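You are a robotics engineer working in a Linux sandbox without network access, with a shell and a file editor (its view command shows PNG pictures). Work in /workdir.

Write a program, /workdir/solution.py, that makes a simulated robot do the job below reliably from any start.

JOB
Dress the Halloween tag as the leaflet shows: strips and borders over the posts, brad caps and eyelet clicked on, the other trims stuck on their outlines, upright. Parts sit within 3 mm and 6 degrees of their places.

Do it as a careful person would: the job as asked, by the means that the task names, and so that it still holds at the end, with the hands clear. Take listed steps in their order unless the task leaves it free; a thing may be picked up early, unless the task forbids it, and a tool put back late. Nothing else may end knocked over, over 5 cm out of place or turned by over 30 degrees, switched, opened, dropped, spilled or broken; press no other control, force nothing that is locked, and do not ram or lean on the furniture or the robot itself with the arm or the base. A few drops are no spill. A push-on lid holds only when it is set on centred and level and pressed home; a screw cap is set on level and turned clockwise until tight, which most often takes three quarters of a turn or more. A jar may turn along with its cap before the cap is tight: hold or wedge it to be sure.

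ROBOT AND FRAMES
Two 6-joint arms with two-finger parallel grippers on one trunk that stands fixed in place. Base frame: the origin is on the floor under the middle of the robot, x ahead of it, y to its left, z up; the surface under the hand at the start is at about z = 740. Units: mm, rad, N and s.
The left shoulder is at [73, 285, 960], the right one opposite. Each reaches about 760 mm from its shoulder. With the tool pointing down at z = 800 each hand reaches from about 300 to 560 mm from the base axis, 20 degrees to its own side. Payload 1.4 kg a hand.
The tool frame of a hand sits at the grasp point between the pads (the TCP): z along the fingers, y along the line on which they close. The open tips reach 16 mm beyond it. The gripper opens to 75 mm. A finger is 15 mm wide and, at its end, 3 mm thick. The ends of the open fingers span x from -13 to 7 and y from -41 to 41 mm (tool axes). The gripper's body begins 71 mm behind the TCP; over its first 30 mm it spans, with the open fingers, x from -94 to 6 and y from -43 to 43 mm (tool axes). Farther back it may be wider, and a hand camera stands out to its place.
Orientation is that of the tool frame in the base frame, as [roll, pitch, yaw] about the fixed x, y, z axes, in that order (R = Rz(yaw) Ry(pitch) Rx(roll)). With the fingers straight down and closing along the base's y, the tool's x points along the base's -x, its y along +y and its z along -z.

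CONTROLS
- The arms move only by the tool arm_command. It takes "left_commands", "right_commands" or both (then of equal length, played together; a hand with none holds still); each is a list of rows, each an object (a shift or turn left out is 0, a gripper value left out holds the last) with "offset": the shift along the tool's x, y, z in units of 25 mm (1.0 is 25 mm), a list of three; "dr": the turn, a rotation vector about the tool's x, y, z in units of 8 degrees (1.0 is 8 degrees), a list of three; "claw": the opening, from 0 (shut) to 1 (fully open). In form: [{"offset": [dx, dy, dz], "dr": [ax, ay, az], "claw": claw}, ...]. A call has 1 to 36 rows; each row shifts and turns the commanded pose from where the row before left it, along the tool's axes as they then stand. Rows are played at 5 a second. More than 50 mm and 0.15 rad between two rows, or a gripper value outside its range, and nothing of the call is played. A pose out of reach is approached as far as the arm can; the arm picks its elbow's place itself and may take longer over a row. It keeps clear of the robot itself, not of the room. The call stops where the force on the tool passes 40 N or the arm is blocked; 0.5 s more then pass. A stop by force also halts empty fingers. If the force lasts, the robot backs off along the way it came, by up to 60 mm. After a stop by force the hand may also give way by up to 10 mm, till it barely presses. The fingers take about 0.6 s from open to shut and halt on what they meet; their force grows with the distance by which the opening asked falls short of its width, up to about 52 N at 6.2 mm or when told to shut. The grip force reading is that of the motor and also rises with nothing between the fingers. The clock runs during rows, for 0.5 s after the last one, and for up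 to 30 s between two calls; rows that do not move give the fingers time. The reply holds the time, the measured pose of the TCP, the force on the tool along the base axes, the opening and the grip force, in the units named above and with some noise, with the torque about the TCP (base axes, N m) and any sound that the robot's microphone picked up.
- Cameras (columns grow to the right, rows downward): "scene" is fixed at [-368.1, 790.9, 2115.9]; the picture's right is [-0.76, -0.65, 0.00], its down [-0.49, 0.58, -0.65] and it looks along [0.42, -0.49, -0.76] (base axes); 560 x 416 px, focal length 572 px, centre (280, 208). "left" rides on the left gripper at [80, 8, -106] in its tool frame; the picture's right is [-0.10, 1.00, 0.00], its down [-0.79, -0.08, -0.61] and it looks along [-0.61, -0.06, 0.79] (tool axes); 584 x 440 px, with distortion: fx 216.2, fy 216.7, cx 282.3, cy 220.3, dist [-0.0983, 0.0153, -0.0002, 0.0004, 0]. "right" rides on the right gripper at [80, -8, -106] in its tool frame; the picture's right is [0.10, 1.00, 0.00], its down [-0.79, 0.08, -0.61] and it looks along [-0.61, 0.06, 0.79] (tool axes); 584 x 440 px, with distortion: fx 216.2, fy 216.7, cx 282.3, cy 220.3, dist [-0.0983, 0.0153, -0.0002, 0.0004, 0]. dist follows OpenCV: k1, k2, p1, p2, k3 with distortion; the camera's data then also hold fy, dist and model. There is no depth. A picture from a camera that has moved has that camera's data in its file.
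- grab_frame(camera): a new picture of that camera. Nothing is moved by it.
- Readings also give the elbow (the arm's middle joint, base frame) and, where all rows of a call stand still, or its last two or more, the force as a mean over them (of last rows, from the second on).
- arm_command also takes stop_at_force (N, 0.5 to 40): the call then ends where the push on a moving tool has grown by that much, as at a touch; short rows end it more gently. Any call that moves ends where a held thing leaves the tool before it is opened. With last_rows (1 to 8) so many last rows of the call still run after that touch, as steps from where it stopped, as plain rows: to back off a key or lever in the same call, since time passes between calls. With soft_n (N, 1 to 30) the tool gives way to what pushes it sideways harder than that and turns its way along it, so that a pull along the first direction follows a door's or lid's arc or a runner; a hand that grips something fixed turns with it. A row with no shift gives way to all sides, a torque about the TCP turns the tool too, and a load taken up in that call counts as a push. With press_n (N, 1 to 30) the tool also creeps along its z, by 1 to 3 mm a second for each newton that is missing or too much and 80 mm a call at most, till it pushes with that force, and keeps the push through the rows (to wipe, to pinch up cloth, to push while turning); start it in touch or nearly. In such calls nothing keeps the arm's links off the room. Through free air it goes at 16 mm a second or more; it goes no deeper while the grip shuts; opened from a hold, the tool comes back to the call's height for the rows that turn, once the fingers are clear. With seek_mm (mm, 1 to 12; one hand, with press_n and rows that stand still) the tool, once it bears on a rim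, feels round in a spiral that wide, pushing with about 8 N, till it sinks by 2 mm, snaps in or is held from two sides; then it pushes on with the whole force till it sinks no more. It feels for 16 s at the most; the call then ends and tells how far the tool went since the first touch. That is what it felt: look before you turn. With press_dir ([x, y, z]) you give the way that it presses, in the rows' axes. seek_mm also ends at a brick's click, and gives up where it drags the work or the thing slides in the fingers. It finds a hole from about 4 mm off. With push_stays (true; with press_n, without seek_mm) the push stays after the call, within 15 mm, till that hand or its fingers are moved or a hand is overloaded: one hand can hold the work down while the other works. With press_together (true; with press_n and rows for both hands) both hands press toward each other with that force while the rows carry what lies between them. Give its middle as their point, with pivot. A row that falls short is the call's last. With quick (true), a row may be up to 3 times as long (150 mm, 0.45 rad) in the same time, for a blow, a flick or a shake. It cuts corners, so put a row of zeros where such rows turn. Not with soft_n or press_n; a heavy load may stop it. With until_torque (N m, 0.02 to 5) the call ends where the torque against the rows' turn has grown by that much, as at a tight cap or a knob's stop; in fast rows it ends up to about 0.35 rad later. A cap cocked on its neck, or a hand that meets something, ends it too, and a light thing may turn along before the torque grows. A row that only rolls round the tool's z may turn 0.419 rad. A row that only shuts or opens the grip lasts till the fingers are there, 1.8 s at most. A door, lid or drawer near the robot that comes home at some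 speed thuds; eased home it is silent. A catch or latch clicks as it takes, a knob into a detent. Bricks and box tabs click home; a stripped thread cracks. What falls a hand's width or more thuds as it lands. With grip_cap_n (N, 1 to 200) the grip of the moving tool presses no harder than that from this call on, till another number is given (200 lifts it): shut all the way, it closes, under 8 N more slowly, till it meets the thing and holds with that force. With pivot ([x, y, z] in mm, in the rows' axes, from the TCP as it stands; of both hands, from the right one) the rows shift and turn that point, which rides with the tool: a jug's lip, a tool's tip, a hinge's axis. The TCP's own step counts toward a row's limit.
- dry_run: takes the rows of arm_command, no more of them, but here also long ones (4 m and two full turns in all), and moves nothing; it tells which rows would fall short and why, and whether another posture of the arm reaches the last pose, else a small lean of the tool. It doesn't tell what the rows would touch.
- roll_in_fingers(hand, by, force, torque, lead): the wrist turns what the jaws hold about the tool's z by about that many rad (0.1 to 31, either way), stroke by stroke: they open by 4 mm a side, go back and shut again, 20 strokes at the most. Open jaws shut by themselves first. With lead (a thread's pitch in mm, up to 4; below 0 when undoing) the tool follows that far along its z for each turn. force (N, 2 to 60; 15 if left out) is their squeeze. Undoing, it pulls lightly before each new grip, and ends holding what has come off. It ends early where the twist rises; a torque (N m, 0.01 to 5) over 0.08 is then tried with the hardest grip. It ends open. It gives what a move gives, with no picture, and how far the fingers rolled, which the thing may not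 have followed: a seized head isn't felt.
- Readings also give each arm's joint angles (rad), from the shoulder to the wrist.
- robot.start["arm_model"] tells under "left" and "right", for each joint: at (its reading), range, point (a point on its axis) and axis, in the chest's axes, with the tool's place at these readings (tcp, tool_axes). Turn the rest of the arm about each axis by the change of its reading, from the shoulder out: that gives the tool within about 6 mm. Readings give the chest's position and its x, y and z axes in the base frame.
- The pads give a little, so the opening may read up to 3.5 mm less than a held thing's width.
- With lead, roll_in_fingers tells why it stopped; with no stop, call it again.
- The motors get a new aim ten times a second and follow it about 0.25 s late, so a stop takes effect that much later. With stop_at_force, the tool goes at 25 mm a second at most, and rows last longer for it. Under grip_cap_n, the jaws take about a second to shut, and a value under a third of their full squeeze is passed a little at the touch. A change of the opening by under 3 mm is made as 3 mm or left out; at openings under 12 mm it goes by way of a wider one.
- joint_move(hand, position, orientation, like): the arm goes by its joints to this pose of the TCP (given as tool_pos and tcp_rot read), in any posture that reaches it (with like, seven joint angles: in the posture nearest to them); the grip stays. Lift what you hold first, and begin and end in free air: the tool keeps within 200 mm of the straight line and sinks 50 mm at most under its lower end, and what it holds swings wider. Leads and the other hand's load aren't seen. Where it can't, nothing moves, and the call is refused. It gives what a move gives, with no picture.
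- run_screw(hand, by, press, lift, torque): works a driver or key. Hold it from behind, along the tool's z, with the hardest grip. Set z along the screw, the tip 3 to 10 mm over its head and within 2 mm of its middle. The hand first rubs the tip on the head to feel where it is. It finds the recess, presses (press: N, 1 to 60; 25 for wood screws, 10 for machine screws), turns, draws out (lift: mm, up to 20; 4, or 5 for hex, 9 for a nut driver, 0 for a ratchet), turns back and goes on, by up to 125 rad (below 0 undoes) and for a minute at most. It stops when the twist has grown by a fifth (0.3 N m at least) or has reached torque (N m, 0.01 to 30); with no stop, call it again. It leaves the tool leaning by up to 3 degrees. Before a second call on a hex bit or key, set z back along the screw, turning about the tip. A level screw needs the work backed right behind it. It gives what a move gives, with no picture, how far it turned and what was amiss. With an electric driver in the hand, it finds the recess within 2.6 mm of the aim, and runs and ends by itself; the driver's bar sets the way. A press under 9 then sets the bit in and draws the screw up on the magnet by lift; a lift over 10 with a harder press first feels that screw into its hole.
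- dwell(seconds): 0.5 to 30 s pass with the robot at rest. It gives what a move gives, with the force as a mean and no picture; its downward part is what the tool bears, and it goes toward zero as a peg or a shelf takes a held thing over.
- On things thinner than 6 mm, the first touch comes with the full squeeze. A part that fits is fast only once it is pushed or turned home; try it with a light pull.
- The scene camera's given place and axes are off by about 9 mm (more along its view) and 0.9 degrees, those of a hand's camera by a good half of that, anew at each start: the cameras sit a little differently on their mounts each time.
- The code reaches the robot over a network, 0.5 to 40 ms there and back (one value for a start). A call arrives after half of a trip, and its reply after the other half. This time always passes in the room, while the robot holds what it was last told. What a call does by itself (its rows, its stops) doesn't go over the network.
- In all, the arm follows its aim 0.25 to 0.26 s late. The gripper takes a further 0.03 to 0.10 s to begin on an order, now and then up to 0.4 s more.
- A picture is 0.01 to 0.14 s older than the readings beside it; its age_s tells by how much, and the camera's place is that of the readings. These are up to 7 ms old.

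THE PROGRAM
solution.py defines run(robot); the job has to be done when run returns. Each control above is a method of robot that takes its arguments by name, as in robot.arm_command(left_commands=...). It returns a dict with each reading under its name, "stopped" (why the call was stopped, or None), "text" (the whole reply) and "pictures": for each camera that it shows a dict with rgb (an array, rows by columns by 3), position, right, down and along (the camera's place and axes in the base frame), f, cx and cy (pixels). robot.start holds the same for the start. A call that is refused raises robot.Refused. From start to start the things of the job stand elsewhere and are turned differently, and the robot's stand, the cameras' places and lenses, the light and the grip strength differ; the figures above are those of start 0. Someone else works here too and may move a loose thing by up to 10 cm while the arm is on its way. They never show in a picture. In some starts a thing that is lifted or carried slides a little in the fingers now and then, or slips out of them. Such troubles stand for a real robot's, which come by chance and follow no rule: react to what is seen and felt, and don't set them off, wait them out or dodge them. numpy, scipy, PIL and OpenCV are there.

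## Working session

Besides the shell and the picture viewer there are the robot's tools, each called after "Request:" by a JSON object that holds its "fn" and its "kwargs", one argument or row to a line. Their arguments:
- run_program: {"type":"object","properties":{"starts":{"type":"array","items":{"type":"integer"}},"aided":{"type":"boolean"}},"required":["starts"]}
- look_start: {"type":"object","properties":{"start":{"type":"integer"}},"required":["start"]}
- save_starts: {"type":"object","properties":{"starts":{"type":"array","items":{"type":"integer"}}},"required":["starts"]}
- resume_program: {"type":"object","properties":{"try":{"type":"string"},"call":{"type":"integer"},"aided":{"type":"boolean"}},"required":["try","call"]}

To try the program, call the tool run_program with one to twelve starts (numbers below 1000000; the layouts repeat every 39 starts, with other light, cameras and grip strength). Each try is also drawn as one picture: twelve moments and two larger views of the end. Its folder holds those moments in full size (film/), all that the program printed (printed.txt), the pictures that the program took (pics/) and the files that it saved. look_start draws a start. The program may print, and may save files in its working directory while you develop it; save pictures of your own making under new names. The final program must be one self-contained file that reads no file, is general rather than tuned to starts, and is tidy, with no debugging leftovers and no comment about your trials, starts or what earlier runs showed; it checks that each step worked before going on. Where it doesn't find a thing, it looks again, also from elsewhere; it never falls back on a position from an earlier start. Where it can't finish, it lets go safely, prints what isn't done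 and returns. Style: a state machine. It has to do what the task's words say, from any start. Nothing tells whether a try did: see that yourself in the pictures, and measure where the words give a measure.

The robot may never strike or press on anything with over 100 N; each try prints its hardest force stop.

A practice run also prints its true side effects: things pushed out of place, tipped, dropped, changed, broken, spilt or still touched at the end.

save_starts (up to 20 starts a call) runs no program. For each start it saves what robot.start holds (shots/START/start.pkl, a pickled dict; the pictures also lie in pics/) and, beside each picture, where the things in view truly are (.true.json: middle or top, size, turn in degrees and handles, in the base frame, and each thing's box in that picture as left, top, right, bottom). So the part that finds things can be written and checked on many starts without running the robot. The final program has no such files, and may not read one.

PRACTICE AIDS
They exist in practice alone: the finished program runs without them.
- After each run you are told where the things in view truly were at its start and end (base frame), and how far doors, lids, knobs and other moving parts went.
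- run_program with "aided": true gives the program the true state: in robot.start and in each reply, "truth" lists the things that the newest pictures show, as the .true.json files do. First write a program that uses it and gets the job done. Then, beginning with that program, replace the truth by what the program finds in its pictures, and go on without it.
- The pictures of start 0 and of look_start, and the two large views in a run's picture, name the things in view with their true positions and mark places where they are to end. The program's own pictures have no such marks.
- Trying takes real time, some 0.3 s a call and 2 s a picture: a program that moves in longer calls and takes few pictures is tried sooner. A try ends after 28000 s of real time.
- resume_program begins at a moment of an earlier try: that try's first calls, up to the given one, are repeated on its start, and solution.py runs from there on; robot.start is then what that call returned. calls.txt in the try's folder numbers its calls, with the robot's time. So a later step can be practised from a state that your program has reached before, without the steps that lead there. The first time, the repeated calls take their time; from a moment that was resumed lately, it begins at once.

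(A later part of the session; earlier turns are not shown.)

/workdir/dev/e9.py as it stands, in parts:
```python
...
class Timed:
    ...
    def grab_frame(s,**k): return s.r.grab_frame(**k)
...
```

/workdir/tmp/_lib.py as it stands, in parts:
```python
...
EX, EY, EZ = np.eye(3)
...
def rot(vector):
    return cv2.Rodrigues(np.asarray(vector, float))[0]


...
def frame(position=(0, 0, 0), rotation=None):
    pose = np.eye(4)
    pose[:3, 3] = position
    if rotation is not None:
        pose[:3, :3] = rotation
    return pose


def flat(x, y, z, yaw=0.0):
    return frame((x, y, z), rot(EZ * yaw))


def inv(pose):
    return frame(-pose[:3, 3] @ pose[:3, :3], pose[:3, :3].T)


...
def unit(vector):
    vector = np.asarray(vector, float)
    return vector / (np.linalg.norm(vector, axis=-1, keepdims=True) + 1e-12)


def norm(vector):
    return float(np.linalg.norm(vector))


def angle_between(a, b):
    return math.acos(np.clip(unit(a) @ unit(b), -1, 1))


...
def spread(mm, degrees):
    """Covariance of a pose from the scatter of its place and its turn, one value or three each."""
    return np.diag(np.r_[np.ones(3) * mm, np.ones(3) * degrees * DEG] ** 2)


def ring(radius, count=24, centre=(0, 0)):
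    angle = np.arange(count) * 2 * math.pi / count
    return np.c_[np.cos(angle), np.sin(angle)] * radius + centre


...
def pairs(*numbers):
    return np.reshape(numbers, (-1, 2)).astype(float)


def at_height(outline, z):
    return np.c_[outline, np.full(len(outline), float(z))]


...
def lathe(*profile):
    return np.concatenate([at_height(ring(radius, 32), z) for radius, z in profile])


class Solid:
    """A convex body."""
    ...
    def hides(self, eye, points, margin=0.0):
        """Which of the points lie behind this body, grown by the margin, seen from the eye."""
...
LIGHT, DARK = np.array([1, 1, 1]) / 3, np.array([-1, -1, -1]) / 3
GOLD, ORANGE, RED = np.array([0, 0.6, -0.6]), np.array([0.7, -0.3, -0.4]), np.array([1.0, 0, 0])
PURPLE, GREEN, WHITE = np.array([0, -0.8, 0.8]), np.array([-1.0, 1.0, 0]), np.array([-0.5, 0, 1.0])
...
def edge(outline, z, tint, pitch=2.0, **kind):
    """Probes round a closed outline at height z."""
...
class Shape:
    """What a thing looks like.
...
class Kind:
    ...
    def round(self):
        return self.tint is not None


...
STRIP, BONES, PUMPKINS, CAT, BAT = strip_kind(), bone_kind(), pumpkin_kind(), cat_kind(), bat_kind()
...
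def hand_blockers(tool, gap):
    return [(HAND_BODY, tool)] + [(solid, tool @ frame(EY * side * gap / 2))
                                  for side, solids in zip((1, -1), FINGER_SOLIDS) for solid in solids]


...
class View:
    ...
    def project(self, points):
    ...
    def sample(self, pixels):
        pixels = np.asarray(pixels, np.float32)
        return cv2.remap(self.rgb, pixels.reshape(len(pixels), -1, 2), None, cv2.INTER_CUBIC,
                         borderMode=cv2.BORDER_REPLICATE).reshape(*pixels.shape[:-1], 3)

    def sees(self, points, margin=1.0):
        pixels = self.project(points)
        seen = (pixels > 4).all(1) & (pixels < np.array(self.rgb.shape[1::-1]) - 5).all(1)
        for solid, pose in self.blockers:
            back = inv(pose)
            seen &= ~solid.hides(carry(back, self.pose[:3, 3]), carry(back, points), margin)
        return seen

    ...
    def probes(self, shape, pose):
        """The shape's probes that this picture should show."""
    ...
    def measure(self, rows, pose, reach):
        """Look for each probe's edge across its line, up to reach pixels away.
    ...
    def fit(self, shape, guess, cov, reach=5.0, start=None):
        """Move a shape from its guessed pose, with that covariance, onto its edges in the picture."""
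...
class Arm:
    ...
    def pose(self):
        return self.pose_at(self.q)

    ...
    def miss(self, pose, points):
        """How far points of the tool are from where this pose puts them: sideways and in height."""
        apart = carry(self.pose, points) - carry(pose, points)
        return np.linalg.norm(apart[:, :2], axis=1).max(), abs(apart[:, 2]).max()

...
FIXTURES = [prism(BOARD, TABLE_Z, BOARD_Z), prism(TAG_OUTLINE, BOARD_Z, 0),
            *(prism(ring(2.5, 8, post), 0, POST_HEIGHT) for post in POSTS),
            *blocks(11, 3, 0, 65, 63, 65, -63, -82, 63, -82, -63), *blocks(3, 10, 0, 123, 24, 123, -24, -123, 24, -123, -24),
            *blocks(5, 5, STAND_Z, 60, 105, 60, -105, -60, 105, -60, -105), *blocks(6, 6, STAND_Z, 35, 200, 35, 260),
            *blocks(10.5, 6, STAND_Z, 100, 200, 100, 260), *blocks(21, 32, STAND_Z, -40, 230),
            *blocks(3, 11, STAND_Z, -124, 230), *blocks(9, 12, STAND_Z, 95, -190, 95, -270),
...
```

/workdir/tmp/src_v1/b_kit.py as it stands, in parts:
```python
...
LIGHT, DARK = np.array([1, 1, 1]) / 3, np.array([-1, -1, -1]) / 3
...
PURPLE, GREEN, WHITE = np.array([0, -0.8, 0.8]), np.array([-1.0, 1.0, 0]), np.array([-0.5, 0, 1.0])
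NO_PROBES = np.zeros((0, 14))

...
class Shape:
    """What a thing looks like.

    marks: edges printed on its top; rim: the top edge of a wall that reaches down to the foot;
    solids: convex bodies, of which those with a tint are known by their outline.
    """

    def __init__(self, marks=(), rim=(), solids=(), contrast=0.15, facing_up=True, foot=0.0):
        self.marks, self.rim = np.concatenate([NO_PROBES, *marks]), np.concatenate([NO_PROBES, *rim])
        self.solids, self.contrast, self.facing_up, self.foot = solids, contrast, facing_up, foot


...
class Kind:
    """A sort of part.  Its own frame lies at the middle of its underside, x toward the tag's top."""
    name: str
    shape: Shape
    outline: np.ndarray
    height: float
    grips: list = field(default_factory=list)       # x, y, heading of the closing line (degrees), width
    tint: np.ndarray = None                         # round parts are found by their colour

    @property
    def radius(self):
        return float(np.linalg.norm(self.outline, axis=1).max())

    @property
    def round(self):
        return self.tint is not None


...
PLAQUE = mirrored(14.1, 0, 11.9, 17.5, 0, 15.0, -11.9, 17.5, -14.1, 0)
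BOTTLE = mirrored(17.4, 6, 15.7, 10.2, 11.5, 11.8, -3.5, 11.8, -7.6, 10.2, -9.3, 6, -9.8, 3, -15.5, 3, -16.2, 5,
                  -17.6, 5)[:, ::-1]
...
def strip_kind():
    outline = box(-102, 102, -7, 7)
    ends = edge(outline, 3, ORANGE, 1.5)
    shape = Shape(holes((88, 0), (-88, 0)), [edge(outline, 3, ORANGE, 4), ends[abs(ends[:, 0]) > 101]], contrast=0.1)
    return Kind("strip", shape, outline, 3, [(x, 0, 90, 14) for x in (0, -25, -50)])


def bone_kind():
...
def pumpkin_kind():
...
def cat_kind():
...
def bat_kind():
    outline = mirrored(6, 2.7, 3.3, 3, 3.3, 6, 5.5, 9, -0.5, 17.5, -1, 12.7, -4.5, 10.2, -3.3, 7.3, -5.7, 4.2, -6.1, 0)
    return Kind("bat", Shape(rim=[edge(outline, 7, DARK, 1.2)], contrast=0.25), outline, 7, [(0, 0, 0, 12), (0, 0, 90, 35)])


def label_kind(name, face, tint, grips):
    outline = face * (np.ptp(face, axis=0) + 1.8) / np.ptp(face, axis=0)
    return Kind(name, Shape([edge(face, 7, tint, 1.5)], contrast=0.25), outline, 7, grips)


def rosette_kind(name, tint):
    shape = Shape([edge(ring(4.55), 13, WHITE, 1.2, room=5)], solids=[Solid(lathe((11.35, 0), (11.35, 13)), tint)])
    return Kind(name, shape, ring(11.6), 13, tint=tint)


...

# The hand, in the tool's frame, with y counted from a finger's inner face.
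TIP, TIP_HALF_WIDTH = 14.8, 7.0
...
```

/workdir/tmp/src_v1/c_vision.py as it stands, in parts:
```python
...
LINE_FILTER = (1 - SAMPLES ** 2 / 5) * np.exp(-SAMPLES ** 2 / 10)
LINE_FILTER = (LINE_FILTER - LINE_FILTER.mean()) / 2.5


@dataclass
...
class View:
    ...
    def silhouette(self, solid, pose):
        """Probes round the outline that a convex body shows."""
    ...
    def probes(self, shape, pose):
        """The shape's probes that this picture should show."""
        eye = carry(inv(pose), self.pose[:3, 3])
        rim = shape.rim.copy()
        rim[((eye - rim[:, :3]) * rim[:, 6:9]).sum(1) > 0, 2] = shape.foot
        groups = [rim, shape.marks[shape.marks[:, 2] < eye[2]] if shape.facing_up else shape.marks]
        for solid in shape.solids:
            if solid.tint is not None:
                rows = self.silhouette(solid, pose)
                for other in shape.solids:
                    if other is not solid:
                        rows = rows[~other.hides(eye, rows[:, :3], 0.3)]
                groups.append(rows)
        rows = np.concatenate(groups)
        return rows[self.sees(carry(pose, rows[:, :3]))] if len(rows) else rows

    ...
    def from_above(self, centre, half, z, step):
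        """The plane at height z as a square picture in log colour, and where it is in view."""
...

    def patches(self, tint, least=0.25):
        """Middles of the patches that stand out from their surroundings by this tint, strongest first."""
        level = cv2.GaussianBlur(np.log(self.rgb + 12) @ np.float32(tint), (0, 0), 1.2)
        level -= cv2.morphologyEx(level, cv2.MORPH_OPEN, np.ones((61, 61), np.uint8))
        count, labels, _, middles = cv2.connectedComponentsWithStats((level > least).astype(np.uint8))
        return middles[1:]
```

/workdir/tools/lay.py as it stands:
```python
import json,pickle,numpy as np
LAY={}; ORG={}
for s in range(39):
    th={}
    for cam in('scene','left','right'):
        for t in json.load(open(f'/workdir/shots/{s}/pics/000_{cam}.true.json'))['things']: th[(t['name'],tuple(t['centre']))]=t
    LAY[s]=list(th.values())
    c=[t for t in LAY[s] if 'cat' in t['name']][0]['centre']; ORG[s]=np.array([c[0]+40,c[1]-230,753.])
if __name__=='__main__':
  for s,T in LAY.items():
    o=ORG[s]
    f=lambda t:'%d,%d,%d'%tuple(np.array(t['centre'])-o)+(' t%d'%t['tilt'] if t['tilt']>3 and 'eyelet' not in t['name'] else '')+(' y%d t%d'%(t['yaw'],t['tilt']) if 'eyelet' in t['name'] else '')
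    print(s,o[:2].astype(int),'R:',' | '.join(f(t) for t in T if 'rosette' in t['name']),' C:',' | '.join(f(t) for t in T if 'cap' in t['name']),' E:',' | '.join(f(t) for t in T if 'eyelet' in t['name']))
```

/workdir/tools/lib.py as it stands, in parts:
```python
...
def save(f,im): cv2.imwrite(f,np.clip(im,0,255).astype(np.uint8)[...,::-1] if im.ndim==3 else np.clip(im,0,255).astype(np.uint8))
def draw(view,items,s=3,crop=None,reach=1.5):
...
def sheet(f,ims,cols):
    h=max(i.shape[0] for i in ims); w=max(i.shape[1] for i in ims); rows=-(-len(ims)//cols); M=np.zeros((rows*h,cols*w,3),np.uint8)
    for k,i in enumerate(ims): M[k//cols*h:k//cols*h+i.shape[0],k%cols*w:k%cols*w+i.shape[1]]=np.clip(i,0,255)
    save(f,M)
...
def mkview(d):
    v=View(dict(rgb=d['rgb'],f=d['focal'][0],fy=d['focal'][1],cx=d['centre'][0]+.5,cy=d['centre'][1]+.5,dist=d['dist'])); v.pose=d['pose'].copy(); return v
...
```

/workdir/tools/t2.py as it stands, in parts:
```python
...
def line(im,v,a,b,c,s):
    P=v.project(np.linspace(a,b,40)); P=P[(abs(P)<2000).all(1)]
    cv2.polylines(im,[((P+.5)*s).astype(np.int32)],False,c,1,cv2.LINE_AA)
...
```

```bash
cd /workdir; for f in 034 038 042 045 049; do python3 -c "
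import json;d=json.load(open('runs/027_start4/pics/${f}_right.json'));print({k:d[k] for k in d if k in('age_s','position','t','along')})"; done; sed -n 30,50p runs/027_start4/calls.txt | tr '\n' ';'
```

```text
{'position': [350.3, -393.3, 879.6], 'along': [0.6571, 0.1979, -0.7273], 'age_s': 0.124}
{'position': [282.3, -356.1, 886.9], 'along': [0.6355, 0.2677, -0.7242], 'age_s': 0.132}
{'position': [480.6, -344.8, 899.0], 'along': [0.6245, 0.3043, -0.7192], 'age_s': 0.109}
{'position': [374.6, -300.2, 888.2], 'along': [0.5677, 0.3885, -0.7258], 'age_s': 0.107}
{'position': [484.4, -294.8, 893.8], 'along': [0.572, 0.3772, -0.7284], 'age_s': 0.106}
30 41.4 s dry_run;31 45.3 s arm_command;32 45.4 s grab_frame;33 45.5 s dry_run;34 51.4 s arm_command;35 51.5 s grab_frame;36 51.6 s dry_run;37 55.7 s arm_command;38 55.8 s grab_frame;39 55.9 s dry_run;40 60.8 s arm_command;41 60.9 s grab_frame;42 61.0 s dry_run;43 64.1 s arm_command;44 64.2 s grab_frame;45 64.3 s dry_run;46 68.6 s arm_command;47 68.7 s grab_frame;48 68.8 s dry_run;49 72.9 s arm_command;50 73.0 s dry_run;
```

```bash
cd /workdir; cat > solution.py <<'E'
import numpy as np
def run(robot):
    def show(r): print(r['t'],r['right_tool_pos'],r['right_tcp_rot'],r['right_joint angles'],r['right_force'])
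    show(robot.start); print(robot.start['text'][:300]); last=None
    for k in range(4):
        p=robot.grab_frame(camera='right')['pictures']['right']; im=np.asarray(p['rgb'],float)
        print(p['position'],p.get('age_s'),None if last is None else abs(im-last).mean()); last=im
        show(robot.dwell(seconds=.5))
E
```

```text
(no output)
```

Request:
{"fn": "resume_program", "kwargs": {
  "try": "027_start4",
  "call": 46
}}

```text
start 4: the program ran to its end; ended at 73 s after 8 calls; force stops 0; side effects: none; picture: runs/028_start4/film.png
truly, at the start (base frame, mm): glitter strip middle [540.0, 90.0, 757.0], turned -90.0 degrees; glitter strip middle [540.0, -120.0, 757.0], turned -90.0 degrees; pumpkin border middle [640.0, 215.0, 757.0], turned -90.0 degrees; bone border middle [575.0, 215.0, 757.0], turned -90.0 degrees; cat picture middle [500.0, 215.0, 759.0], turned -90.0 degrees; poison label middle [635.0, -205.0, 760.0], turned -90.0 degrees; venom label middle [635.0, -285.0, 760.0], turned -90.0 degrees; paper rosette middle [522.0, -201.0, 755.0], turned 178.0 degrees; paper rosette middle [560.0, -245.0, 763.0], turned -90.0 degrees; paper rosette middle [560.0, -305.0, 763.0], turned -90.0 degrees; chipboard bat middle [416.0, 215.0, 760.0], turned -90.0 degrees; brad cap middle [449.0, -195.0, 754.0], turned 131.0 degrees; brad cap middle [450.0, -247.0, 754.0], turned -12.0 degrees; brad cap middle [366.0, -322.0, 754.0], turned 57.0 degrees; brad cap middle [435.0, -370.0, 746.0], turned -82.0 degrees; tufted eyelet middle [409.0, -411.0, 749.0], turned 147.0 degrees
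truly, at the end (base frame, mm): glitter strip middle [540.0, 90.0, 757.0], turned -90.0 degrees; glitter strip middle [540.0, -120.0, 757.0], turned -90.0 degrees; pumpkin border middle [640.0, 215.0, 757.0], turned -90.0 degrees; bone border middle [575.0, 215.0, 757.0], turned -90.0 degrees; cat picture middle [500.0, 215.0, 759.0], turned -90.0 degrees; poison label middle [635.0, -205.0, 760.0], turned -90.0 degrees; venom label middle [635.0, -285.0, 760.0], turned -90.0 degrees; paper rosette middle [522.0, -201.0, 755.0], turned 178.0 degrees; paper rosette middle [560.0, -245.0, 763.0], turned -90.0 degrees; paper rosette middle [560.0, -305.0, 763.0], turned -90.0 degrees; chipboard bat middle [416.0, 215.0, 760.0], turned -90.0 degrees; brad cap middle [449.0, -195.0, 754.0], turned 131.0 degrees; brad cap middle [450.0, -247.0, 754.0], turned -12.0 degrees; brad cap middle [366.0, -322.0, 754.0], turned 57.0 degrees; brad cap middle [435.0, -370.0, 746.0], turned -82.0 degrees; tufted eyelet middle [409.0, -411.0, 749.0], turned 147.0 degrees
68.6 [449.1, -200.3, 795.1] [3.096, 0.104, -2.56] [0.255, 0.744, 0.0, 1.543, 0.77, 1.494, -0.326] [-0.5, -1.1, 1.6]
t: 68.6
left_tool_pos: [249.0, 484.1, 959.7]
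left_tcp_rot: [3.133, 0.174, -2.699]
left_force: [-0.3, -0.2, -0.7]
left_ft_torque: [0.04, 0.02, -0.01]
left_finger_gap: 75.1
left_finger_force: 0.0
left_joint angles: [-0.75, -0.024, 0.0, 1.915, 1.082, 1.527, -0.302]
left_elbow: [70.0, 308.9, 1224.0]
rig
[ 382.8 -259.9  890.4] 0.13 None
69.7 [449.1, -200.3, 795.1] [3.096, 0.104, -2.56] [0.255, 0.744, 0.0, 1.543, 0.77, 1.494, -0.326] [0.1, -1.3, -0.5]
[ 382.8 -259.9  890.4] 0.122 5.716717258198423
70.8 [449.1, -200.3, 795.0] [3.096, 0.104, -2.56] [0.255, 0.744, 0.0, 1.543, 0.77, 1.494, -0.326] [-1.2, -0.1, 1.4]
[ 382.8 -259.9  890.4] 0.114 6.110494499792445
71.9 [449.0, -200.3, 795.0] [3.096, 0.104, -2.56] [0.255, 0.745, 0.0, 1.543, 0.77, 1.494, -0.326] [-0.7, 0.1, 0.9]
[ 382.8 -259.9  890.3] 0.129 5.700512401411374
73.0 [449.0, -200.3, 794.9] [3.096, 0.104, -2.56] [0.255, 0.745, 0.0, 1.543, 0.77, 1.494, -0.326] [-0.4, -0.3, 0.4]
```

Request:
{"fn": "resume_program", "kwargs": {
  "try": "027_start4",
  "call": 40
}}

```text
start 4: the program ran to its end; ended at 65 s after 8 calls; force stops 0; side effects: none; picture: runs/029_start4/film.png
truly, at the start (base frame, mm): glitter strip middle [540.0, 90.0, 757.0], turned -90.0 degrees; glitter strip middle [540.0, -120.0, 757.0], turned -90.0 degrees; pumpkin border middle [640.0, 215.0, 757.0], turned -90.0 degrees; bone border middle [575.0, 215.0, 757.0], turned -90.0 degrees; cat picture middle [500.0, 215.0, 759.0], turned -90.0 degrees; poison label middle [635.0, -205.0, 760.0], turned -90.0 degrees; venom label middle [635.0, -285.0, 760.0], turned -90.0 degrees; paper rosette middle [522.0, -201.0, 755.0], turned 178.0 degrees; paper rosette middle [560.0, -245.0, 763.0], turned -90.0 degrees; paper rosette middle [560.0, -305.0, 763.0],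 turned -90.0 degrees; chipboard bat middle [416.0, 215.0, 760.0], turned -90.0 degrees; brad cap middle [449.0, -195.0, 754.0], turned 131.0 degrees; brad cap middle [450.0, -247.0, 754.0], turned -12.0 degrees; brad cap middle [366.0, -322.0, 754.0], turned 57.0 degrees; brad cap middle [435.0, -370.0, 746.0], turned -82.0 degrees; tufted eyelet middle [409.0, -411.0, 749.0], turned 147.0 degrees
truly, at the end (base frame, mm): glitter strip middle [540.0, 90.0, 757.0], turned -90.0 degrees; glitter strip middle [540.0, -120.0, 757.0], turned -90.0 degrees; pumpkin border middle [640.0, 215.0, 757.0], turned -90.0 degrees; bone border middle [575.0, 215.0, 757.0], turned -90.0 degrees; cat picture middle [500.0, 215.0, 759.0], turned -90.0 degrees; poison label middle [635.0, -205.0, 760.0], turned -90.0 degrees; venom label middle [635.0, -285.0, 760.0], turned -90.0 degrees; paper rosette middle [522.0, -201.0, 755.0], turned 178.0 degrees; paper rosette middle [560.0, -245.0, 763.0], turned -90.0 degrees; paper rosette middle [560.0, -305.0, 763.0], turned -90.0 degrees; chipboard bat middle [416.0, 215.0, 760.0], turned -90.0 degrees; brad cap middle [449.0, -195.0, 754.0], turned 131.0 degrees; brad cap middle [450.0, -247.0, 754.0], turned -12.0 degrees; brad cap middle [366.0, -322.0, 754.0], turned 57.0 degrees; brad cap middle [435.0, -370.0, 746.0], turned -82.0 degrees; tufted eyelet middle [409.0, -411.0, 749.0], turned 147.0 degrees
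60.8 [557.5, -245.6, 797.9] [3.094, 0.094, -2.702] [0.112, 1.271, 0.0, 0.529, 1.269, 1.496, -0.326] [3.1, -0.4, 1.3]
t: 60.8
left_tool_pos: [249.1, 483.8, 959.6]
left_tcp_rot: [3.133, 0.173, -2.699]
left_force: [-0.2, -0.1, -0.7]
left_ft_torque: [0.04, 0.02, -0.01]
left_finger_gap: 75.1
left_finger_force: 0.0
left_joint angles: [-0.749, -0.026, 0.0, 1.916, 1.082, 1.527, -0.302]
left_elbow: [70.0, 308.9, 1224.0]
ri
[ 484.4 -294.8  893.9] 0.106 None
61.9 [555.8, -246.1, 795.5] [3.091, 0.085, -2.704] [0.112, 1.271, 0.0, 0.538, 1.267, 1.496, -0.326] [2.2, 0.6, 1.2]
[ 483.3 -295.2  892.4] 0.131 24.57840390203404
63.0 [555.8, -246.2, 795.4] [3.091, 0.085, -2.704] [0.112, 1.271, 0.0, 0.538, 1.267, 1.496, -0.326] [1.8, 1.5, -0.5]
[ 483.3 -295.2  892.4] 0.123 2.5030614362806145
64.1 [555.7, -246.2, 795.4] [3.091, 0.085, -2.704] [0.112, 1.271, 0.0, 0.539, 1.267, 1.496, -0.326] [2.0, 0.1, -0.5]
[ 483.3 -295.3  892.4] 0.105 3.092032482357825
65.2 [555.7, -246.3, 795.4] [3.091, 0.085, -2.704] [0.112, 1.271, 0.0, 0.539, 1.267, 1.496, -0.326] [0.8, 0.5, 0.7]
```

```bash
cd /workdir; cat > tools/data.py <<'E'
# dataset of survey pictures with true things (tag frame)
from lay import LAY,ORG
MOVED={(20,(438,-180)):(404,-137),(31,(540,-320)):(601,-329)}
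def things_of(s):
    out=[]; ros=0
    T=LAY[s%39]
    for t in T:
        c=np.array(t['centre'],float); moved=(s,(int(c[0]),int(c[1]))) in MOVED
        out.append(dict(name=t['name'],c=c-ORG[s%39],tilt=t['tilt'],yaw=t['yaw'],moved=moved))
        if moved: out.append(dict(out[-1],c=np.r_[MOVED[s,(int(c[0]),int(c[1]))],c[2]]-ORG[s%39]))
    R=sorted([t for t in out if 'ros' in t['name']],key=lambda t:-t['c'][1])
    return out
def pictures(starts=(2,4,7,12,16,20,22,31),run='027'):
    for s in starts:
        T=things_of(s)
        for k,d in enumerate(pickle.load(open(f'/workdir/runs/{run}_start{s}/log.pkl','rb'))):
            if (s,k) in ((4,12),(4,14)) or (d['tag'] in('start','seek') and not d['tagfit']): continue
            v=mkview(d); v.blockers=hand_blockers(d['pose']@inv(d['mount']),d['gap'])
            yield s,k,d,v,T
E
cat > tools/col.py <<'E'
exec(open('/workdir/tools/lib.py').read()); exec(open('/workdir/tools/data.py').read())
G=at_height(np.stack(np.meshgrid(np.arange(-170,141,20),np.arange(-320,321,20)),-1).reshape(-1,2),-5); G=G[(abs(G[:,1])>70)|(G[:,0]<-130)]
def chroma(rgb): l=np.log(rgb+12); return np.stack([l[...,0]-l[...,1],l[...,1]-l[...,2],l.mean(-1)],-1)
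S={}; B={}
for s,k,d,v,T in pictures():
    g=G[v.sees(G,3)]
    if len(g)<20: print('few',s,k,len(g)); continue
    b=np.median(chroma(v.sample(v.project(g))),0); B.setdefault((s,d['side']),[]).append(b)
    def add(n,P):
        P=np.atleast_2d(P); P=P[v.sees(P,3)&(np.linalg.norm(P-v.pose[:3,3],axis=1)<420)]
        if len(P): S.setdefault(n,[]).append(chroma(v.sample(v.project(P)))-b)
    add('board',g[::7])
    add('table',at_height(pairs(-200,200,-200,-330,0,-470,0,380,100,350,-100,-480),-13))
    add('strip',at_height(pairs(0,105,0,-105,40,105,-40,-105),6)); add('tag',at_height(pairs(30,0,-90,10),0))
    add('venom',at_height(pairs(103,-262,88,-264),10)); add('nest',at_height(pairs(65,63,-82,-63,-82,63,-123,24),0))
    for t in T:
        if t['moved']: continue
        if 'cap' in t['name']: add('cap',t['c']+at_height(ring(4,6),0))
        if 'ros' in t['name'] and t['tilt']<5: add('ros',t['c']+at_height(ring(8,6),6))
for k,b in B.items(): print(k,np.median(b,0),np.std(b,0))
im=np.full((700,900,3),255,np.uint8); cols=dict(board=(120,70,20),table=(200,200,0),strip=(255,0,0),tag=(0,0,0),venom=(0,200,200),nest=(255,0,255),cap=(255,160,0),ros=(0,0,255))
for n,a in S.items():
    a=np.concatenate(a); print(n,len(a),np.percentile(a,[5,50,95],axis=0).T.round(2).tolist())
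    for p in a[::1+len(a)//1500]: cv2.circle(im,(int(450+p[0]*450),int(430-p[1]*330)),1,cols[n],-1)
for x in np.arange(-1,1.1,.25): cv2.line(im,(int(450+x*450),0),(int(450+x*450),700),(200,200,200)); cv2.line(im,(0,int(430-x*330)),(900,int(430-x*330)),(200,200,200))
save('/workdir/tmp/a.png',im)
E
python3 tools/col.py
```

```text
(2, 'left') [0.3  0.46 4.79] [0.   0.01 0.04]
(2, 'right') [0.29 0.45 4.81] [0.01 0.01 0.06]
(4, 'left') [0.32 0.43 4.71] [0.   0.   0.06]
(4, 'right') [0.3  0.41 4.76] [0.   0.   0.05]
(7, 'left') [0.34 0.45 4.77] [0.   0.01 0.05]
(7, 'right') [0.32 0.41 4.71] [0.   0.   0.08]
(12, 'left') [0.32 0.44 4.78] [0.   0.   0.03]
(12, 'right') [0.22 0.37 4.8 ] [0.   0.01 0.05]
(16, 'left') [0.33 0.45 4.82] [0.   0.   0.03]
(16, 'right') [0.32 0.44 4.82] [0.01 0.01 0.07]
(20, 'left') [0.36 0.45 4.61] [0.   0.01 0.03]
(20, 'right') [0.35 0.44 4.69] [0.01 0.01 0.05]
(22, 'left') [0.33 0.44 4.59] [0.   0.   0.02]
(22, 'right') [0.31 0.41 4.8 ] [0.   0.   0.05]
(31, 'left') [0.44 0.48 4.62] [0.   0.01 0.04]
(31, 'right') [0.34 0.42 4.6 ] [0.   0.01 0.03]
board 4219 [[-0.09, 0.0, 0.39], [-0.09, -0.0, 0.3], [-0.65, -0.01, 0.21]]
table 143 [[-0.24, -0.15, -0.12], [-0.11, -0.06, -0.02], [0.19, 0.43, 0.63]]
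tag 193 [[-0.07, -0.04, -0.01], [-0.17, -0.13, -0.05], [-0.79, -0.32, -0.19]]
nest 397 [[-0.15, -0.11, -0.08], [-0.11, -0.03, 0.04], [0.16, 0.41, 0.54]]
cap 1632 [[-0.22, 0.04, 0.17], [-0.0, 0.8, 1.31], [-1.02, -0.38, 0.59]]
strip 337 [[0.39, 0.47, 0.52], [0.21, 0.4, 0.49], [-0.46, -0.22, -0.05]]
ros 1434 [[-0.48, 0.14, 0.42], [-0.9, 0.26, 0.53], [-0.62, -0.01, 0.17]]
venom 145 [[-0.38, -0.36, -0.33], [0.11, 0.2, 0.29], [0.13, 0.39, 0.47]]
```

View /workdir/tmp/a.png

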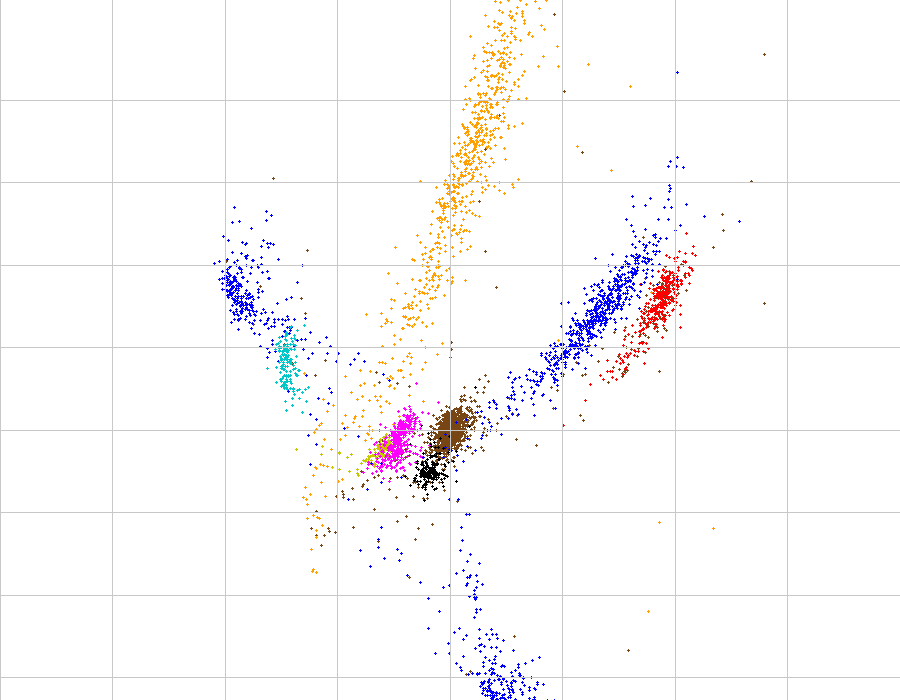

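```bash
cd /workdir; cat > tools/m2.py <<'E'
exec(open('/workdir/tools/lib.py').read()); exec(open('/workdir/tools/data.py').read())
D=[x for x in pictures() if x[2]['tagfit'] and x[2]['tagfit'][1]>130]
def test(name,shape,h,sel=lambda t:t['tilt']<3,flip=False,far=210,verbose=False):
    E=[];S=[]
    for s,k,d,v,T in D:
        for t in T:
            if name not in t['name'] or t['moved'] or not sel(t) or norm(t['c']-v.pose[:3,3])>far or not v.sees(t['c']+at_height(ring(13,6),0),3).all(): continue
            sh=shape(v,t) if callable(shape) else shape
            z=min((-13,-5,3),key=lambda z:abs(z-(t['c'][2]-h/2)))
            g=frame((*t['c'][:2],z+h),rot(EX*math.pi)) if flip else flat(*t['c'][:2],z)
            f=v.fit(sh,g,spread((3,3,.01),.01),4); e=f.pose[:3,3]-g[:3,3]; u=unit((g[:3,3]-v.pose[:3,3])*(1,1,0))
            rows=v.probes(sh,f.pose); off,rate,con,us=v.measure(rows,f.pose,1.5); ok=con>sh.contrast*.7
            if f.count: E.append((e@u,e@np.cross(EZ,u),f.score,np.mean(off[ok]),np.std(off[ok]),np.median(con)))
    E=np.array(E); print(name,len(E),'along %.2f+-%.2f side %.2f+-%.2f score %.2f (min %.2f) off %.2f sd %.2f con %.2f'%(np.median(E[:,0]),E[:,0].std(),np.median(E[:,1]),E[:,1].std(),E[:,2].mean(),E[:,2].min(),E[:,3].mean(),E[:,4].mean(),np.median(E[:,5])))
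def rtint(v,t):
    c=np.median(np.log(v.sample(v.project(t['c']+at_height(ring(8,8),6)))+12),0); return GREEN if c[1]>c[0] else PURPLE if c[2]>c[1] else ORANGE
if __name__=='__main__':
  for prof in (((8,0),(8,9),(6.5,10.8),(3.5,11.8),(.1,12.1)),((8,0),(8,8),(6.5,10.3),(3.5,11.6),(.1,12)),((8,0),(8,7),(6.5,9.9),(3.5,11.5),(.1,12)),((7.7,0),(7.7,8),(6.3,10.3),(3.5,11.6),(.1,12)),((8,0),(8,10),(6.5,11.5),(3.5,12))):
    print(prof); sh=Shape(solids=[Solid(lathe(*prof),GOLD)])
    test('cap',sh,12); test('cap',sh,12,lambda t:t['tilt']>170,True)
  for r,z0,z1,zc,rc in ((11.35,0,13,13,4.55),(11.35,0,12,13,4.55),(11.35,0,11.5,13,4.55),(11.1,0,12,13,4.55),(11.35,2,12,13,4.55),(11.35,0,12,12,4.55),(11.35,0,12,12.5,4.55)):
    print(r,z0,z1,zc,rc); so={id(t):Shape([edge(ring(rc),zc,WHITE,1.2,room=5)],solids=[Solid(lathe((r,z0),(r,z1)),t)]) for t in(GREEN,PURPLE,ORANGE)}
    test('ros',lambda v,t:so[id(rtint(v,t))],13)
  for f in (0,2,3,4,5): print(f,end=' '); test('bat',Shape(rim=BAT.shape.rim[None],contrast=.25,foot=f),7)
E
python3 tools/m2.py
```

```text
((8, 0), (8, 9), (6.5, 10.8), (3.5, 11.8), (0.1, 12.1))
cap 61 along -0.03+-0.64 side -0.17+-0.36 score 0.74 (min 0.40) off -0.43 sd 0.47 con 0.27
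cap 6 along 0.21+-0.57 side -0.50+-0.49 score 0.68 (min 0.48) off -0.51 sd 0.46 con 0.26
((8, 0), (8, 8), (6.5, 10.3), (3.5, 11.6), (0.1, 12))
cap 61 along 0.02+-0.50 side -0.16+-0.36 score 0.86 (min 0.44) off -0.28 sd 0.35 con 0.28
cap 6 along -0.24+-0.49 side -0.63+-0.45 score 0.80 (min 0.52) off -0.43 sd 0.47 con 0.27
((8, 0), (8, 7), (6.5, 9.9), (3.5, 11.5), (0.1, 12))
cap 61 along 0.11+-0.47 side -0.14+-0.32 score 0.89 (min 0.52) off -0.13 sd 0.34 con 0.28
cap 6 along -0.44+-0.48 side -0.64+-0.41 score 0.84 (min 0.66) off -0.27 sd 0.41 con 0.28
((7.7, 0), (7.7, 8), (6.3, 10.3), (3.5, 11.6), (0.1, 12))
cap 61 along -0.15+-0.49 side -0.16+-0.31 score 0.92 (min 0.50) off 0.05 sd 0.30 con 0.29
cap 6 along -0.16+-0.49 side -0.59+-0.40 score 0.94 (min 0.83) off -0.07 sd 0.33 con 0.29
((8, 0), (8, 10), (6.5, 11.5), (3.5, 12))
cap 61 along 0.07+-0.83 side -0.15+-0.34 score 0.60 (min 0.35) off -0.44 sd 0.57 con 0.26
cap 6 along 0.16+-0.60 side -0.35+-0.51 score 0.51 (min 0.40) off -0.54 sd 0.55 con 0.25
11.35 0 13 13 4.55
ros 63 along -0.89+-0.75 side -0.15+-0.41 score 0.59 (min 0.29) off -0.22 sd 0.55 con 0.23
11.35 0 12 13 4.55
ros 63 along -0.76+-0.64 side -0.11+-0.40 score 0.68 (min 0.34) off -0.07 sd 0.44 con 0.23
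11.35 0 11.5 13 4.55
ros 63 along -0.62+-0.62 side -0.10+-0.41 score 0.68 (min 0.31) off -0.00 sd 0.46 con 0.23
11.1 0 12 13 4.55
ros 63 along -0.67+-0.64 side -0.13+-0.41 score 0.66 (min 0.31) off 0.03 sd 0.54 con 0.23
11.35 2 12 13 4.55
ros 63 along -0.72+-0.64 side -0.11+-0.41 score 0.73 (min 0.39) off -0.14 sd 0.47 con 0.24
11.35 0 12 12 4.55
ros 63 along -0.10+-0.67 side -0.13+-0.41 score 0.62 (min 0.32) off -0.20 sd 0.56 con 0.24
11.35 0 12 12.5 4.55
ros 63 along -0.48+-0.59 side -0.12+-0.41 score 0.67 (min 0.33) off -0.14 sd 0.49 con 0.23
0 bat 16 along -0.11+-0.47 side 0.60+-0.49 score 0.62 (min 0.43) off -0.27 sd 0.61 con 0.52
2 bat 16 along -0.18+-0.50 side 0.55+-0.49 score 0.79 (min 0.62) off -0.07 sd 0.56 con 0.57
3 bat 16 along -0.49+-0.41 side 0.53+-0.46 score 0.82 (min 0.71) off 0.08 sd 0.56 con 0.59
4 bat 16 along -0.85+-0.46 side 0.41+-0.47 score 0.75 (min 0.67) off 0.25 sd 0.56 con 0.60
5 bat 16 along -1.31+-0.66 side 0.37+-0.51 score 0.66 (min 0.54) off 0.38 sd 0.61 con 0.61
```

```bash
cd /workdir; cat > tools/m3.py <<'E'
exec(open('/workdir/tools/m2.py').read().split("if __name__")[0])
def ros(r0,z0,r1,z1,zc,rc): 
    so={id(t):Shape([edge(ring(rc),zc,WHITE,1.2,room=5)],solids=[Solid(lathe((r0,z0),(r1,z1)),t)]) for t in(GREEN,PURPLE,ORANGE)}
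    print((r0,z0,r1,z1,zc,rc),end=' '); test('ros',lambda v,t:so[id(rtint(v,t))],13)
for p in ((11.35,2,11.35,11.5,12.5,4.55),(11.35,3,11.35,11,12,4.55),(11.35,3,11.35,11,12.5,4.3),(11.35,3,11.35,11,12.5,4.8),(11.35,2,11.35,10.5,12,4.55),(11.6,3,11.6,10.5,12,4.55),(11.1,1.5,11.35,11,12.3,4.55),(10.6,0,11.4,11,12.3,4.55),(11.5,3.5,11.5,11,12.5,4.55),(11.5,4,11.5,10,12,4.55)): ros(*p)
o=BAT.outline
for top,f in ((7,2.5),(6,2.5),(6,3),(5,2),(5,3),(7,3)): print(top,f,end=' '); test('bat',Shape(rim=[edge(o,top,DARK,1.2)],contrast=.25,foot=f),7)
ims=[]
for s,k,d,v,T in D:
    if 'bat' in d['tag']:
        g=flat(*d['true'][:2],3); sh=Shape(rim=[edge(o,7,DARK,1.2)],contrast=.25,foot=2.5); f=v.fit(sh,g,spread((3,3,.01),(.01,.01,5)),4); v.rgb=gam(v.rgb); ims.append(draw(v,[(sh,f.pose)],4,(76,50)))
sheet('/workdir/tmp/a.png',ims,4)
E
python3 tools/m3.py
```

```text
(11.35, 2, 11.35, 11.5, 12.5, 4.55) ros 63 along -0.35+-0.54 side -0.13+-0.40 score 0.78 (min 0.39) off -0.07 sd 0.44 con 0.24
(11.35, 3, 11.35, 11, 12, 4.55) ros 63 along -0.05+-0.49 side -0.18+-0.40 score 0.80 (min 0.44) off 0.14 sd 0.42 con 0.26
(11.35, 3, 11.35, 11, 12.5, 4.3) ros 63 along -0.29+-0.55 side -0.12+-0.40 score 0.81 (min 0.46) off 0.23 sd 0.39 con 0.26
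(11.35, 3, 11.35, 11, 12.5, 4.8) ros 63 along -0.14+-0.56 side -0.21+-0.40 score 0.79 (min 0.42) off 0.01 sd 0.48 con 0.25
(11.35, 2, 11.35, 10.5, 12, 4.55) ros 63 along 0.14+-0.47 side -0.13+-0.40 score 0.81 (min 0.40) off 0.12 sd 0.40 con 0.25
(11.6, 3, 11.6, 10.5, 12, 4.55) ros 63 along -0.01+-0.46 side -0.12+-0.41 score 0.82 (min 0.40) off 0.03 sd 0.38 con 0.25
(11.1, 1.5, 11.35, 11, 12.3, 4.55) ros 63 along -0.07+-0.49 side -0.11+-0.39 score 0.79 (min 0.35) off 0.05 sd 0.44 con 0.25
(10.6, 0, 11.4, 11, 12.3, 4.55) ros 63 along -0.13+-0.49 side -0.10+-0.41 score 0.73 (min 0.38) off 0.05 sd 0.51 con 0.25
(11.5, 3.5, 11.5, 11, 12.5, 4.55) ros 63 along -0.34+-0.53 side -0.11+-0.40 score 0.82 (min 0.42) off 0.07 sd 0.39 con 0.26
(11.5, 4, 11.5, 10, 12, 4.55) ros 63 along 0.15+-0.48 side -0.12+-0.41 score 0.72 (min 0.40) off 0.28 sd 0.48 con 0.26
7 2.5 bat 16 along -0.31+-0.44 side 0.57+-0.50 score 0.81 (min 0.65) off 0.00 sd 0.57 con 0.58
6 2.5 bat 16 along -0.08+-0.44 side 0.46+-0.46 score 0.75 (min 0.68) off 0.22 sd 0.57 con 0.60
6 3 bat 16 along -0.35+-0.38 side 0.43+-0.48 score 0.71 (min 0.64) off 0.31 sd 0.59 con 0.60
5 2 bat 16 along 0.21+-0.45 side 0.46+-0.49 score 0.67 (min 0.60) off 0.35 sd 0.62 con 0.60
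5 3 bat 16 along -0.28+-0.34 side 0.37+-0.52 score 0.59 (min 0.49) off 0.41 sd 0.64 con 0.59
7 3 bat 16 along -0.49+-0.41 side 0.53+-0.46 score 0.82 (min 0.71) off 0.08 sd 0.56 con 0.59
```

View /workdir/tmp/a.png

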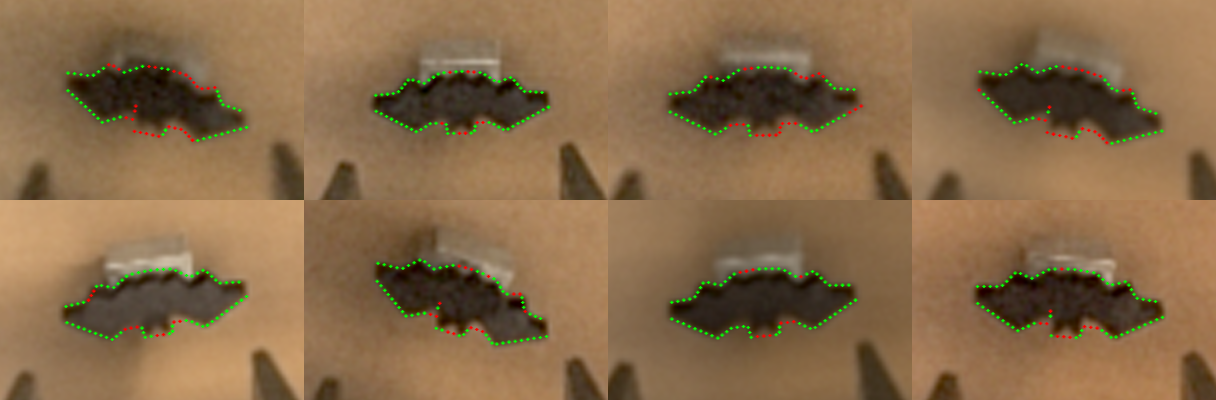

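```bash
cd /workdir; python3 - <<'E'
import re
p='src/b_kit.py'; s=open(p).read()
s=s.replace('''    tint: np.ndarray = None                         # round parts are found by their colour
''','''    hue: tuple = None                               # round parts: log r/g and log g/b, less the board's
''').replace("return self.tint is not None","return self.hue is not None")
s=s.replace("Shape(rim=[edge(outline, 7, DARK, 1.2)], contrast=0.25), outline, 7, [(0, 0, 0, 12), (0, 0, 90, 35)])",
 "shape, outline, 7, [(0, 0, 0, 12), (0, 0, 90, 35)])").replace('''    return Kind("bat", shape''','''    shape = Shape(rim=[edge(outline, 7, DARK, 1.2)], contrast=0.25, foot=2.5)
    return Kind("bat", shape''')
s=s[:s.index("def rosette_kind")]+'''def rosette_kind(name, tint, hue):
    shape = Shape([edge(ring(4.55), 12, WHITE, 1.2, room=5)], solids=[Solid(lathe((11.6, 3), (11.6, 10.5)), tint)])
    return Kind(name, shape, ring(11.6), 13, hue=hue)


def cap_kind():
    body = Solid(lathe((7.8, 0), (7.8, 7.5), (6.3, 10.1), (3.5, 11.5), (0.1, 12)), GOLD)
    return Kind("brad cap", Shape(beneath=[edge(ring(2.9), 0, DARK, 1.2, room=4)], solids=[body]), ring(8), 12, hue=GOLD_HUE)


def eyelet_kind():
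    solids = [Solid(lathe((9, 0), (9, 8)), GOLD), Solid(lathe((3.3, -4.5), (4.3, -3.3), (4.3, 0)), GOLD),
              Solid(lathe((3.2, 11), (10, 26)), WHITE)]
    return Kind("eyelet", Shape(solids=solids), ring(9), 27, hue=GOLD_HUE)


STRIP, BONES, PUMPKINS, CAT, BAT = strip_kind(), bone_kind(), pumpkin_kind(), cat_kind(), bat_kind()
POISON = label_kind("poison label", PLAQUE, LIGHT, [(0, 0, 0, 30), (0, 0, 90, 32)])
VENOM = label_kind("venom label", BOTTLE, np.array([0, 1.0, 0]), [(0, 4, 0, 25), (0, 0, 90, 37)])
ROSETTES = [rosette_kind("orange rosette", ORANGE, (0.35, 0.38)), rosette_kind("purple rosette", PURPLE, (0.1, -0.75)),
            rosette_kind("green rosette", GREEN, (-0.47, 0.42))]
CAP, EYELET = cap_kind(), eyelet_kind()

'''+s[s.index("# The hand, in the tool's frame"):]
s=s.replace("NO_PROBES = np","GOLD_HUE = (0.04, 0.8)\nNO_PROBES = np")
s=s.replace('''    marks: edges printed on its top; rim: the top edge of a wall that reaches down to the foot;
    solids: convex bodies, of which those with a tint are known by their outline.
    """

    def __init__(self, marks=(), rim=(), solids=(), contrast=0.15, facing_up=True, foot=0.0):
        self.marks, self.rim = np.concatenate([NO_PROBES, *marks]), np.concatenate([NO_PROBES, *rim])
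''','''    marks, beneath: edges on its top and on its underside; rim: the top edge of a wall that reaches
    down to the foot; solids: convex bodies that are known by their outline.
    """

    def __init__(self, marks=(), rim=(), beneath=(), solids=(), contrast=0.15, facing_up=True, foot=0.0):
        self.marks, self.rim, self.beneath = (np.concatenate([NO_PROBES, *rows]) for rows in (marks, rim, beneath))
''')
open(p,'w').write(s)
p='src/c_vision.py'; s=open(p).read()
s=s.replace('''        for solid in shape.solids:
            if solid.tint is not None:
                rows = self.silhouette(solid, pose)
                for other in shape.solids:
                    if other is not solid:
                        rows = rows[~other.hides(eye, rows[:, :3], 0.3)]
                groups.append(rows)
''','''        if eye[2] < -0.35 * norm(eye):
            groups.append(shape.beneath)
        for solid in shape.solids:
            rows = self.silhouette(solid, pose)
            for other in shape.solids:
                if other is not solid:
                    rows = rows[~other.hides(eye, rows[:, :3], 0.3 if other.tint is solid.tint else -0.3)]
            groups.append(rows)
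''')
s=s[:s.index("    def patches")]+'''    def patches(self, hues):
        """Where small patches of these hues show on the bench: the hue and a point on the line of sight."""
        step = 2.5
        image, seen = self.from_above(BENCH_MIDDLE, 440, 0.0, step)
        axis = (np.arange(len(image)) - len(image) // 2) * step
        x, y = np.meshgrid(axis + BENCH_MIDDLE[0], axis + BENCH_MIDDLE[1], indexing="ij")
        chroma = image[..., :2] - image[..., 1:]
        board = seen & (abs(x + 15) < 155) & (abs(abs(y) - 220) < 100)
        chroma -= np.median(chroma[board], 0) if board.sum() > 500 else BOARD_HUE
        strength = np.linalg.norm(chroma, axis=-1)
        found = []
        for hue in hues:
            share = chroma @ np.float32(unit(hue))
            mask = (seen & (share > 0.4 * norm(hue)) & (share > 0.94 * strength)).astype(np.float32)
            mask = cv2.morphologyEx(mask, cv2.MORPH_CLOSE, np.ones((3, 3)))
            level = cv2.GaussianBlur(mask, (0, 0), 2.2) - cv2.GaussianBlur(mask, (0, 0), 7)
            for i, j in np.argwhere((level > 0.24) & (level == cv2.dilate(level, np.ones((7, 7))))):
                near = np.s_[max(i - 3, 0):i + 4, max(j - 3, 0):j + 4]
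                weight = np.maximum(level[near] - 0.6 * level[i, j], 0)
                found.append((hue, np.array([np.average(x[near], weights=weight), np.average(y[near], weights=weight), 0])))
        return found
'''
s=s.replace("LINE_FILTER = (LINE_FILTER - LINE_FILTER.mean()) / 2.5\n","LINE_FILTER = (LINE_FILTER - LINE_FILTER.mean()) / 2.5\nBENCH_MIDDLE, BOARD_HUE = np.array([0.0, -90.0]), np.float32([0.32, 0.43])\n")
open(p,'w').write(s)
E
cat > tools/p1.py <<'E'
exec(open('/workdir/tools/lib.py').read()); exec(open('/workdir/tools/data.py').read())
HUES=[GOLD_HUE]+[k.hue for k in ROSETTES]; miss=[];false=[];n=0;tt=0; ims=[]
for s,k,d,v,T in pictures():
    t0=time.time(); F=v.patches(HUES); tt+=time.time()-t0; n+=1; eye=v.pose[:3,3]
    R=[t for t in T if any(w in t['name'] for w in('cap','ros','eye'))]
    for t in R:
        t['p0']=eye+(t['c']-eye)*eye[2]/(eye[2]-t['c'][2])
    used=set()
    for t in R:
        el=math.degrees(math.asin(unit(eye-t['c'])[2])); dist=norm(eye-t['c'])
        hit=[i for i,(h,p) in enumerate(F) if angle_between(p-eye,t['c']-eye)*dist<(13 if 'eye' in t['name'] else 8)]; used|=set(hit)
        if not t['moved'] and v.sees(t['c']+at_height(ring(9,6),0),3).all(): miss.append((len(hit),dist,el,s,k,t['name'],t['tilt']))
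    false+=[(s,k,HUES.index(h),*p[:2].round()) for i,(h,p) in enumerate(F) if i not in used]
print('ms',tt/n*1e3); M=np.array([m[:3] for m in miss])
for lo,hi in((0,200),(200,300),(300,400),(400,500),(500,900)):
    m=(M[:,1]>lo)&(M[:,1]<=hi); print(lo,hi,m.sum(),'missed',(M[m,0]==0).sum(),'double',(M[m,0]>1).sum())
print([(round(m[1]),round(m[2]),*m[3:]) for m in miss if m[0]==0 and m[1]<450])
Fa=np.array(false); print(len(Fa))
im=np.full((600,1000,3),255,np.uint8)
for c in FIXTURES: cv2.polylines(im,[cv2.convexHull(np.c_[450-c[:,1],300-c[:,0]].astype(np.int32))],True,(200,200,200))
for s,k,h,x,y in Fa: cv2.circle(im,(int(450-y),int(300-x)),2,[(200,160,0),(255,80,0),(150,0,200),(0,160,0)][int(h)],-1)
save('/workdir/tmp/a.png',im)
E
python3 tools/p1.py
```

```text
ms 29.591594611742217
0 200 164 missed 2 double 6
200 300 260 missed 1 double 5
300 400 128 missed 5 double 1
400 500 83 missed 1 double 2
500 900 65 missed 4 double 5
[(365, 72, 2, 0, 'brad cap', 180), (137, 83, 2, 16, 'brad cap', 180), (366, 55, 7, 0, 'tufted eyelet', 92), (390, 41, 31, 2, 'brad cap', 0), (190, 46, 31, 5, 'paper rosette', 0), (380, 35, 31, 6, 'brad cap', 0), (396, 40, 31, 17, 'paper rosette', 0), (226, 37, 31, 20, 'paper rosette', 0)]
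1863
```

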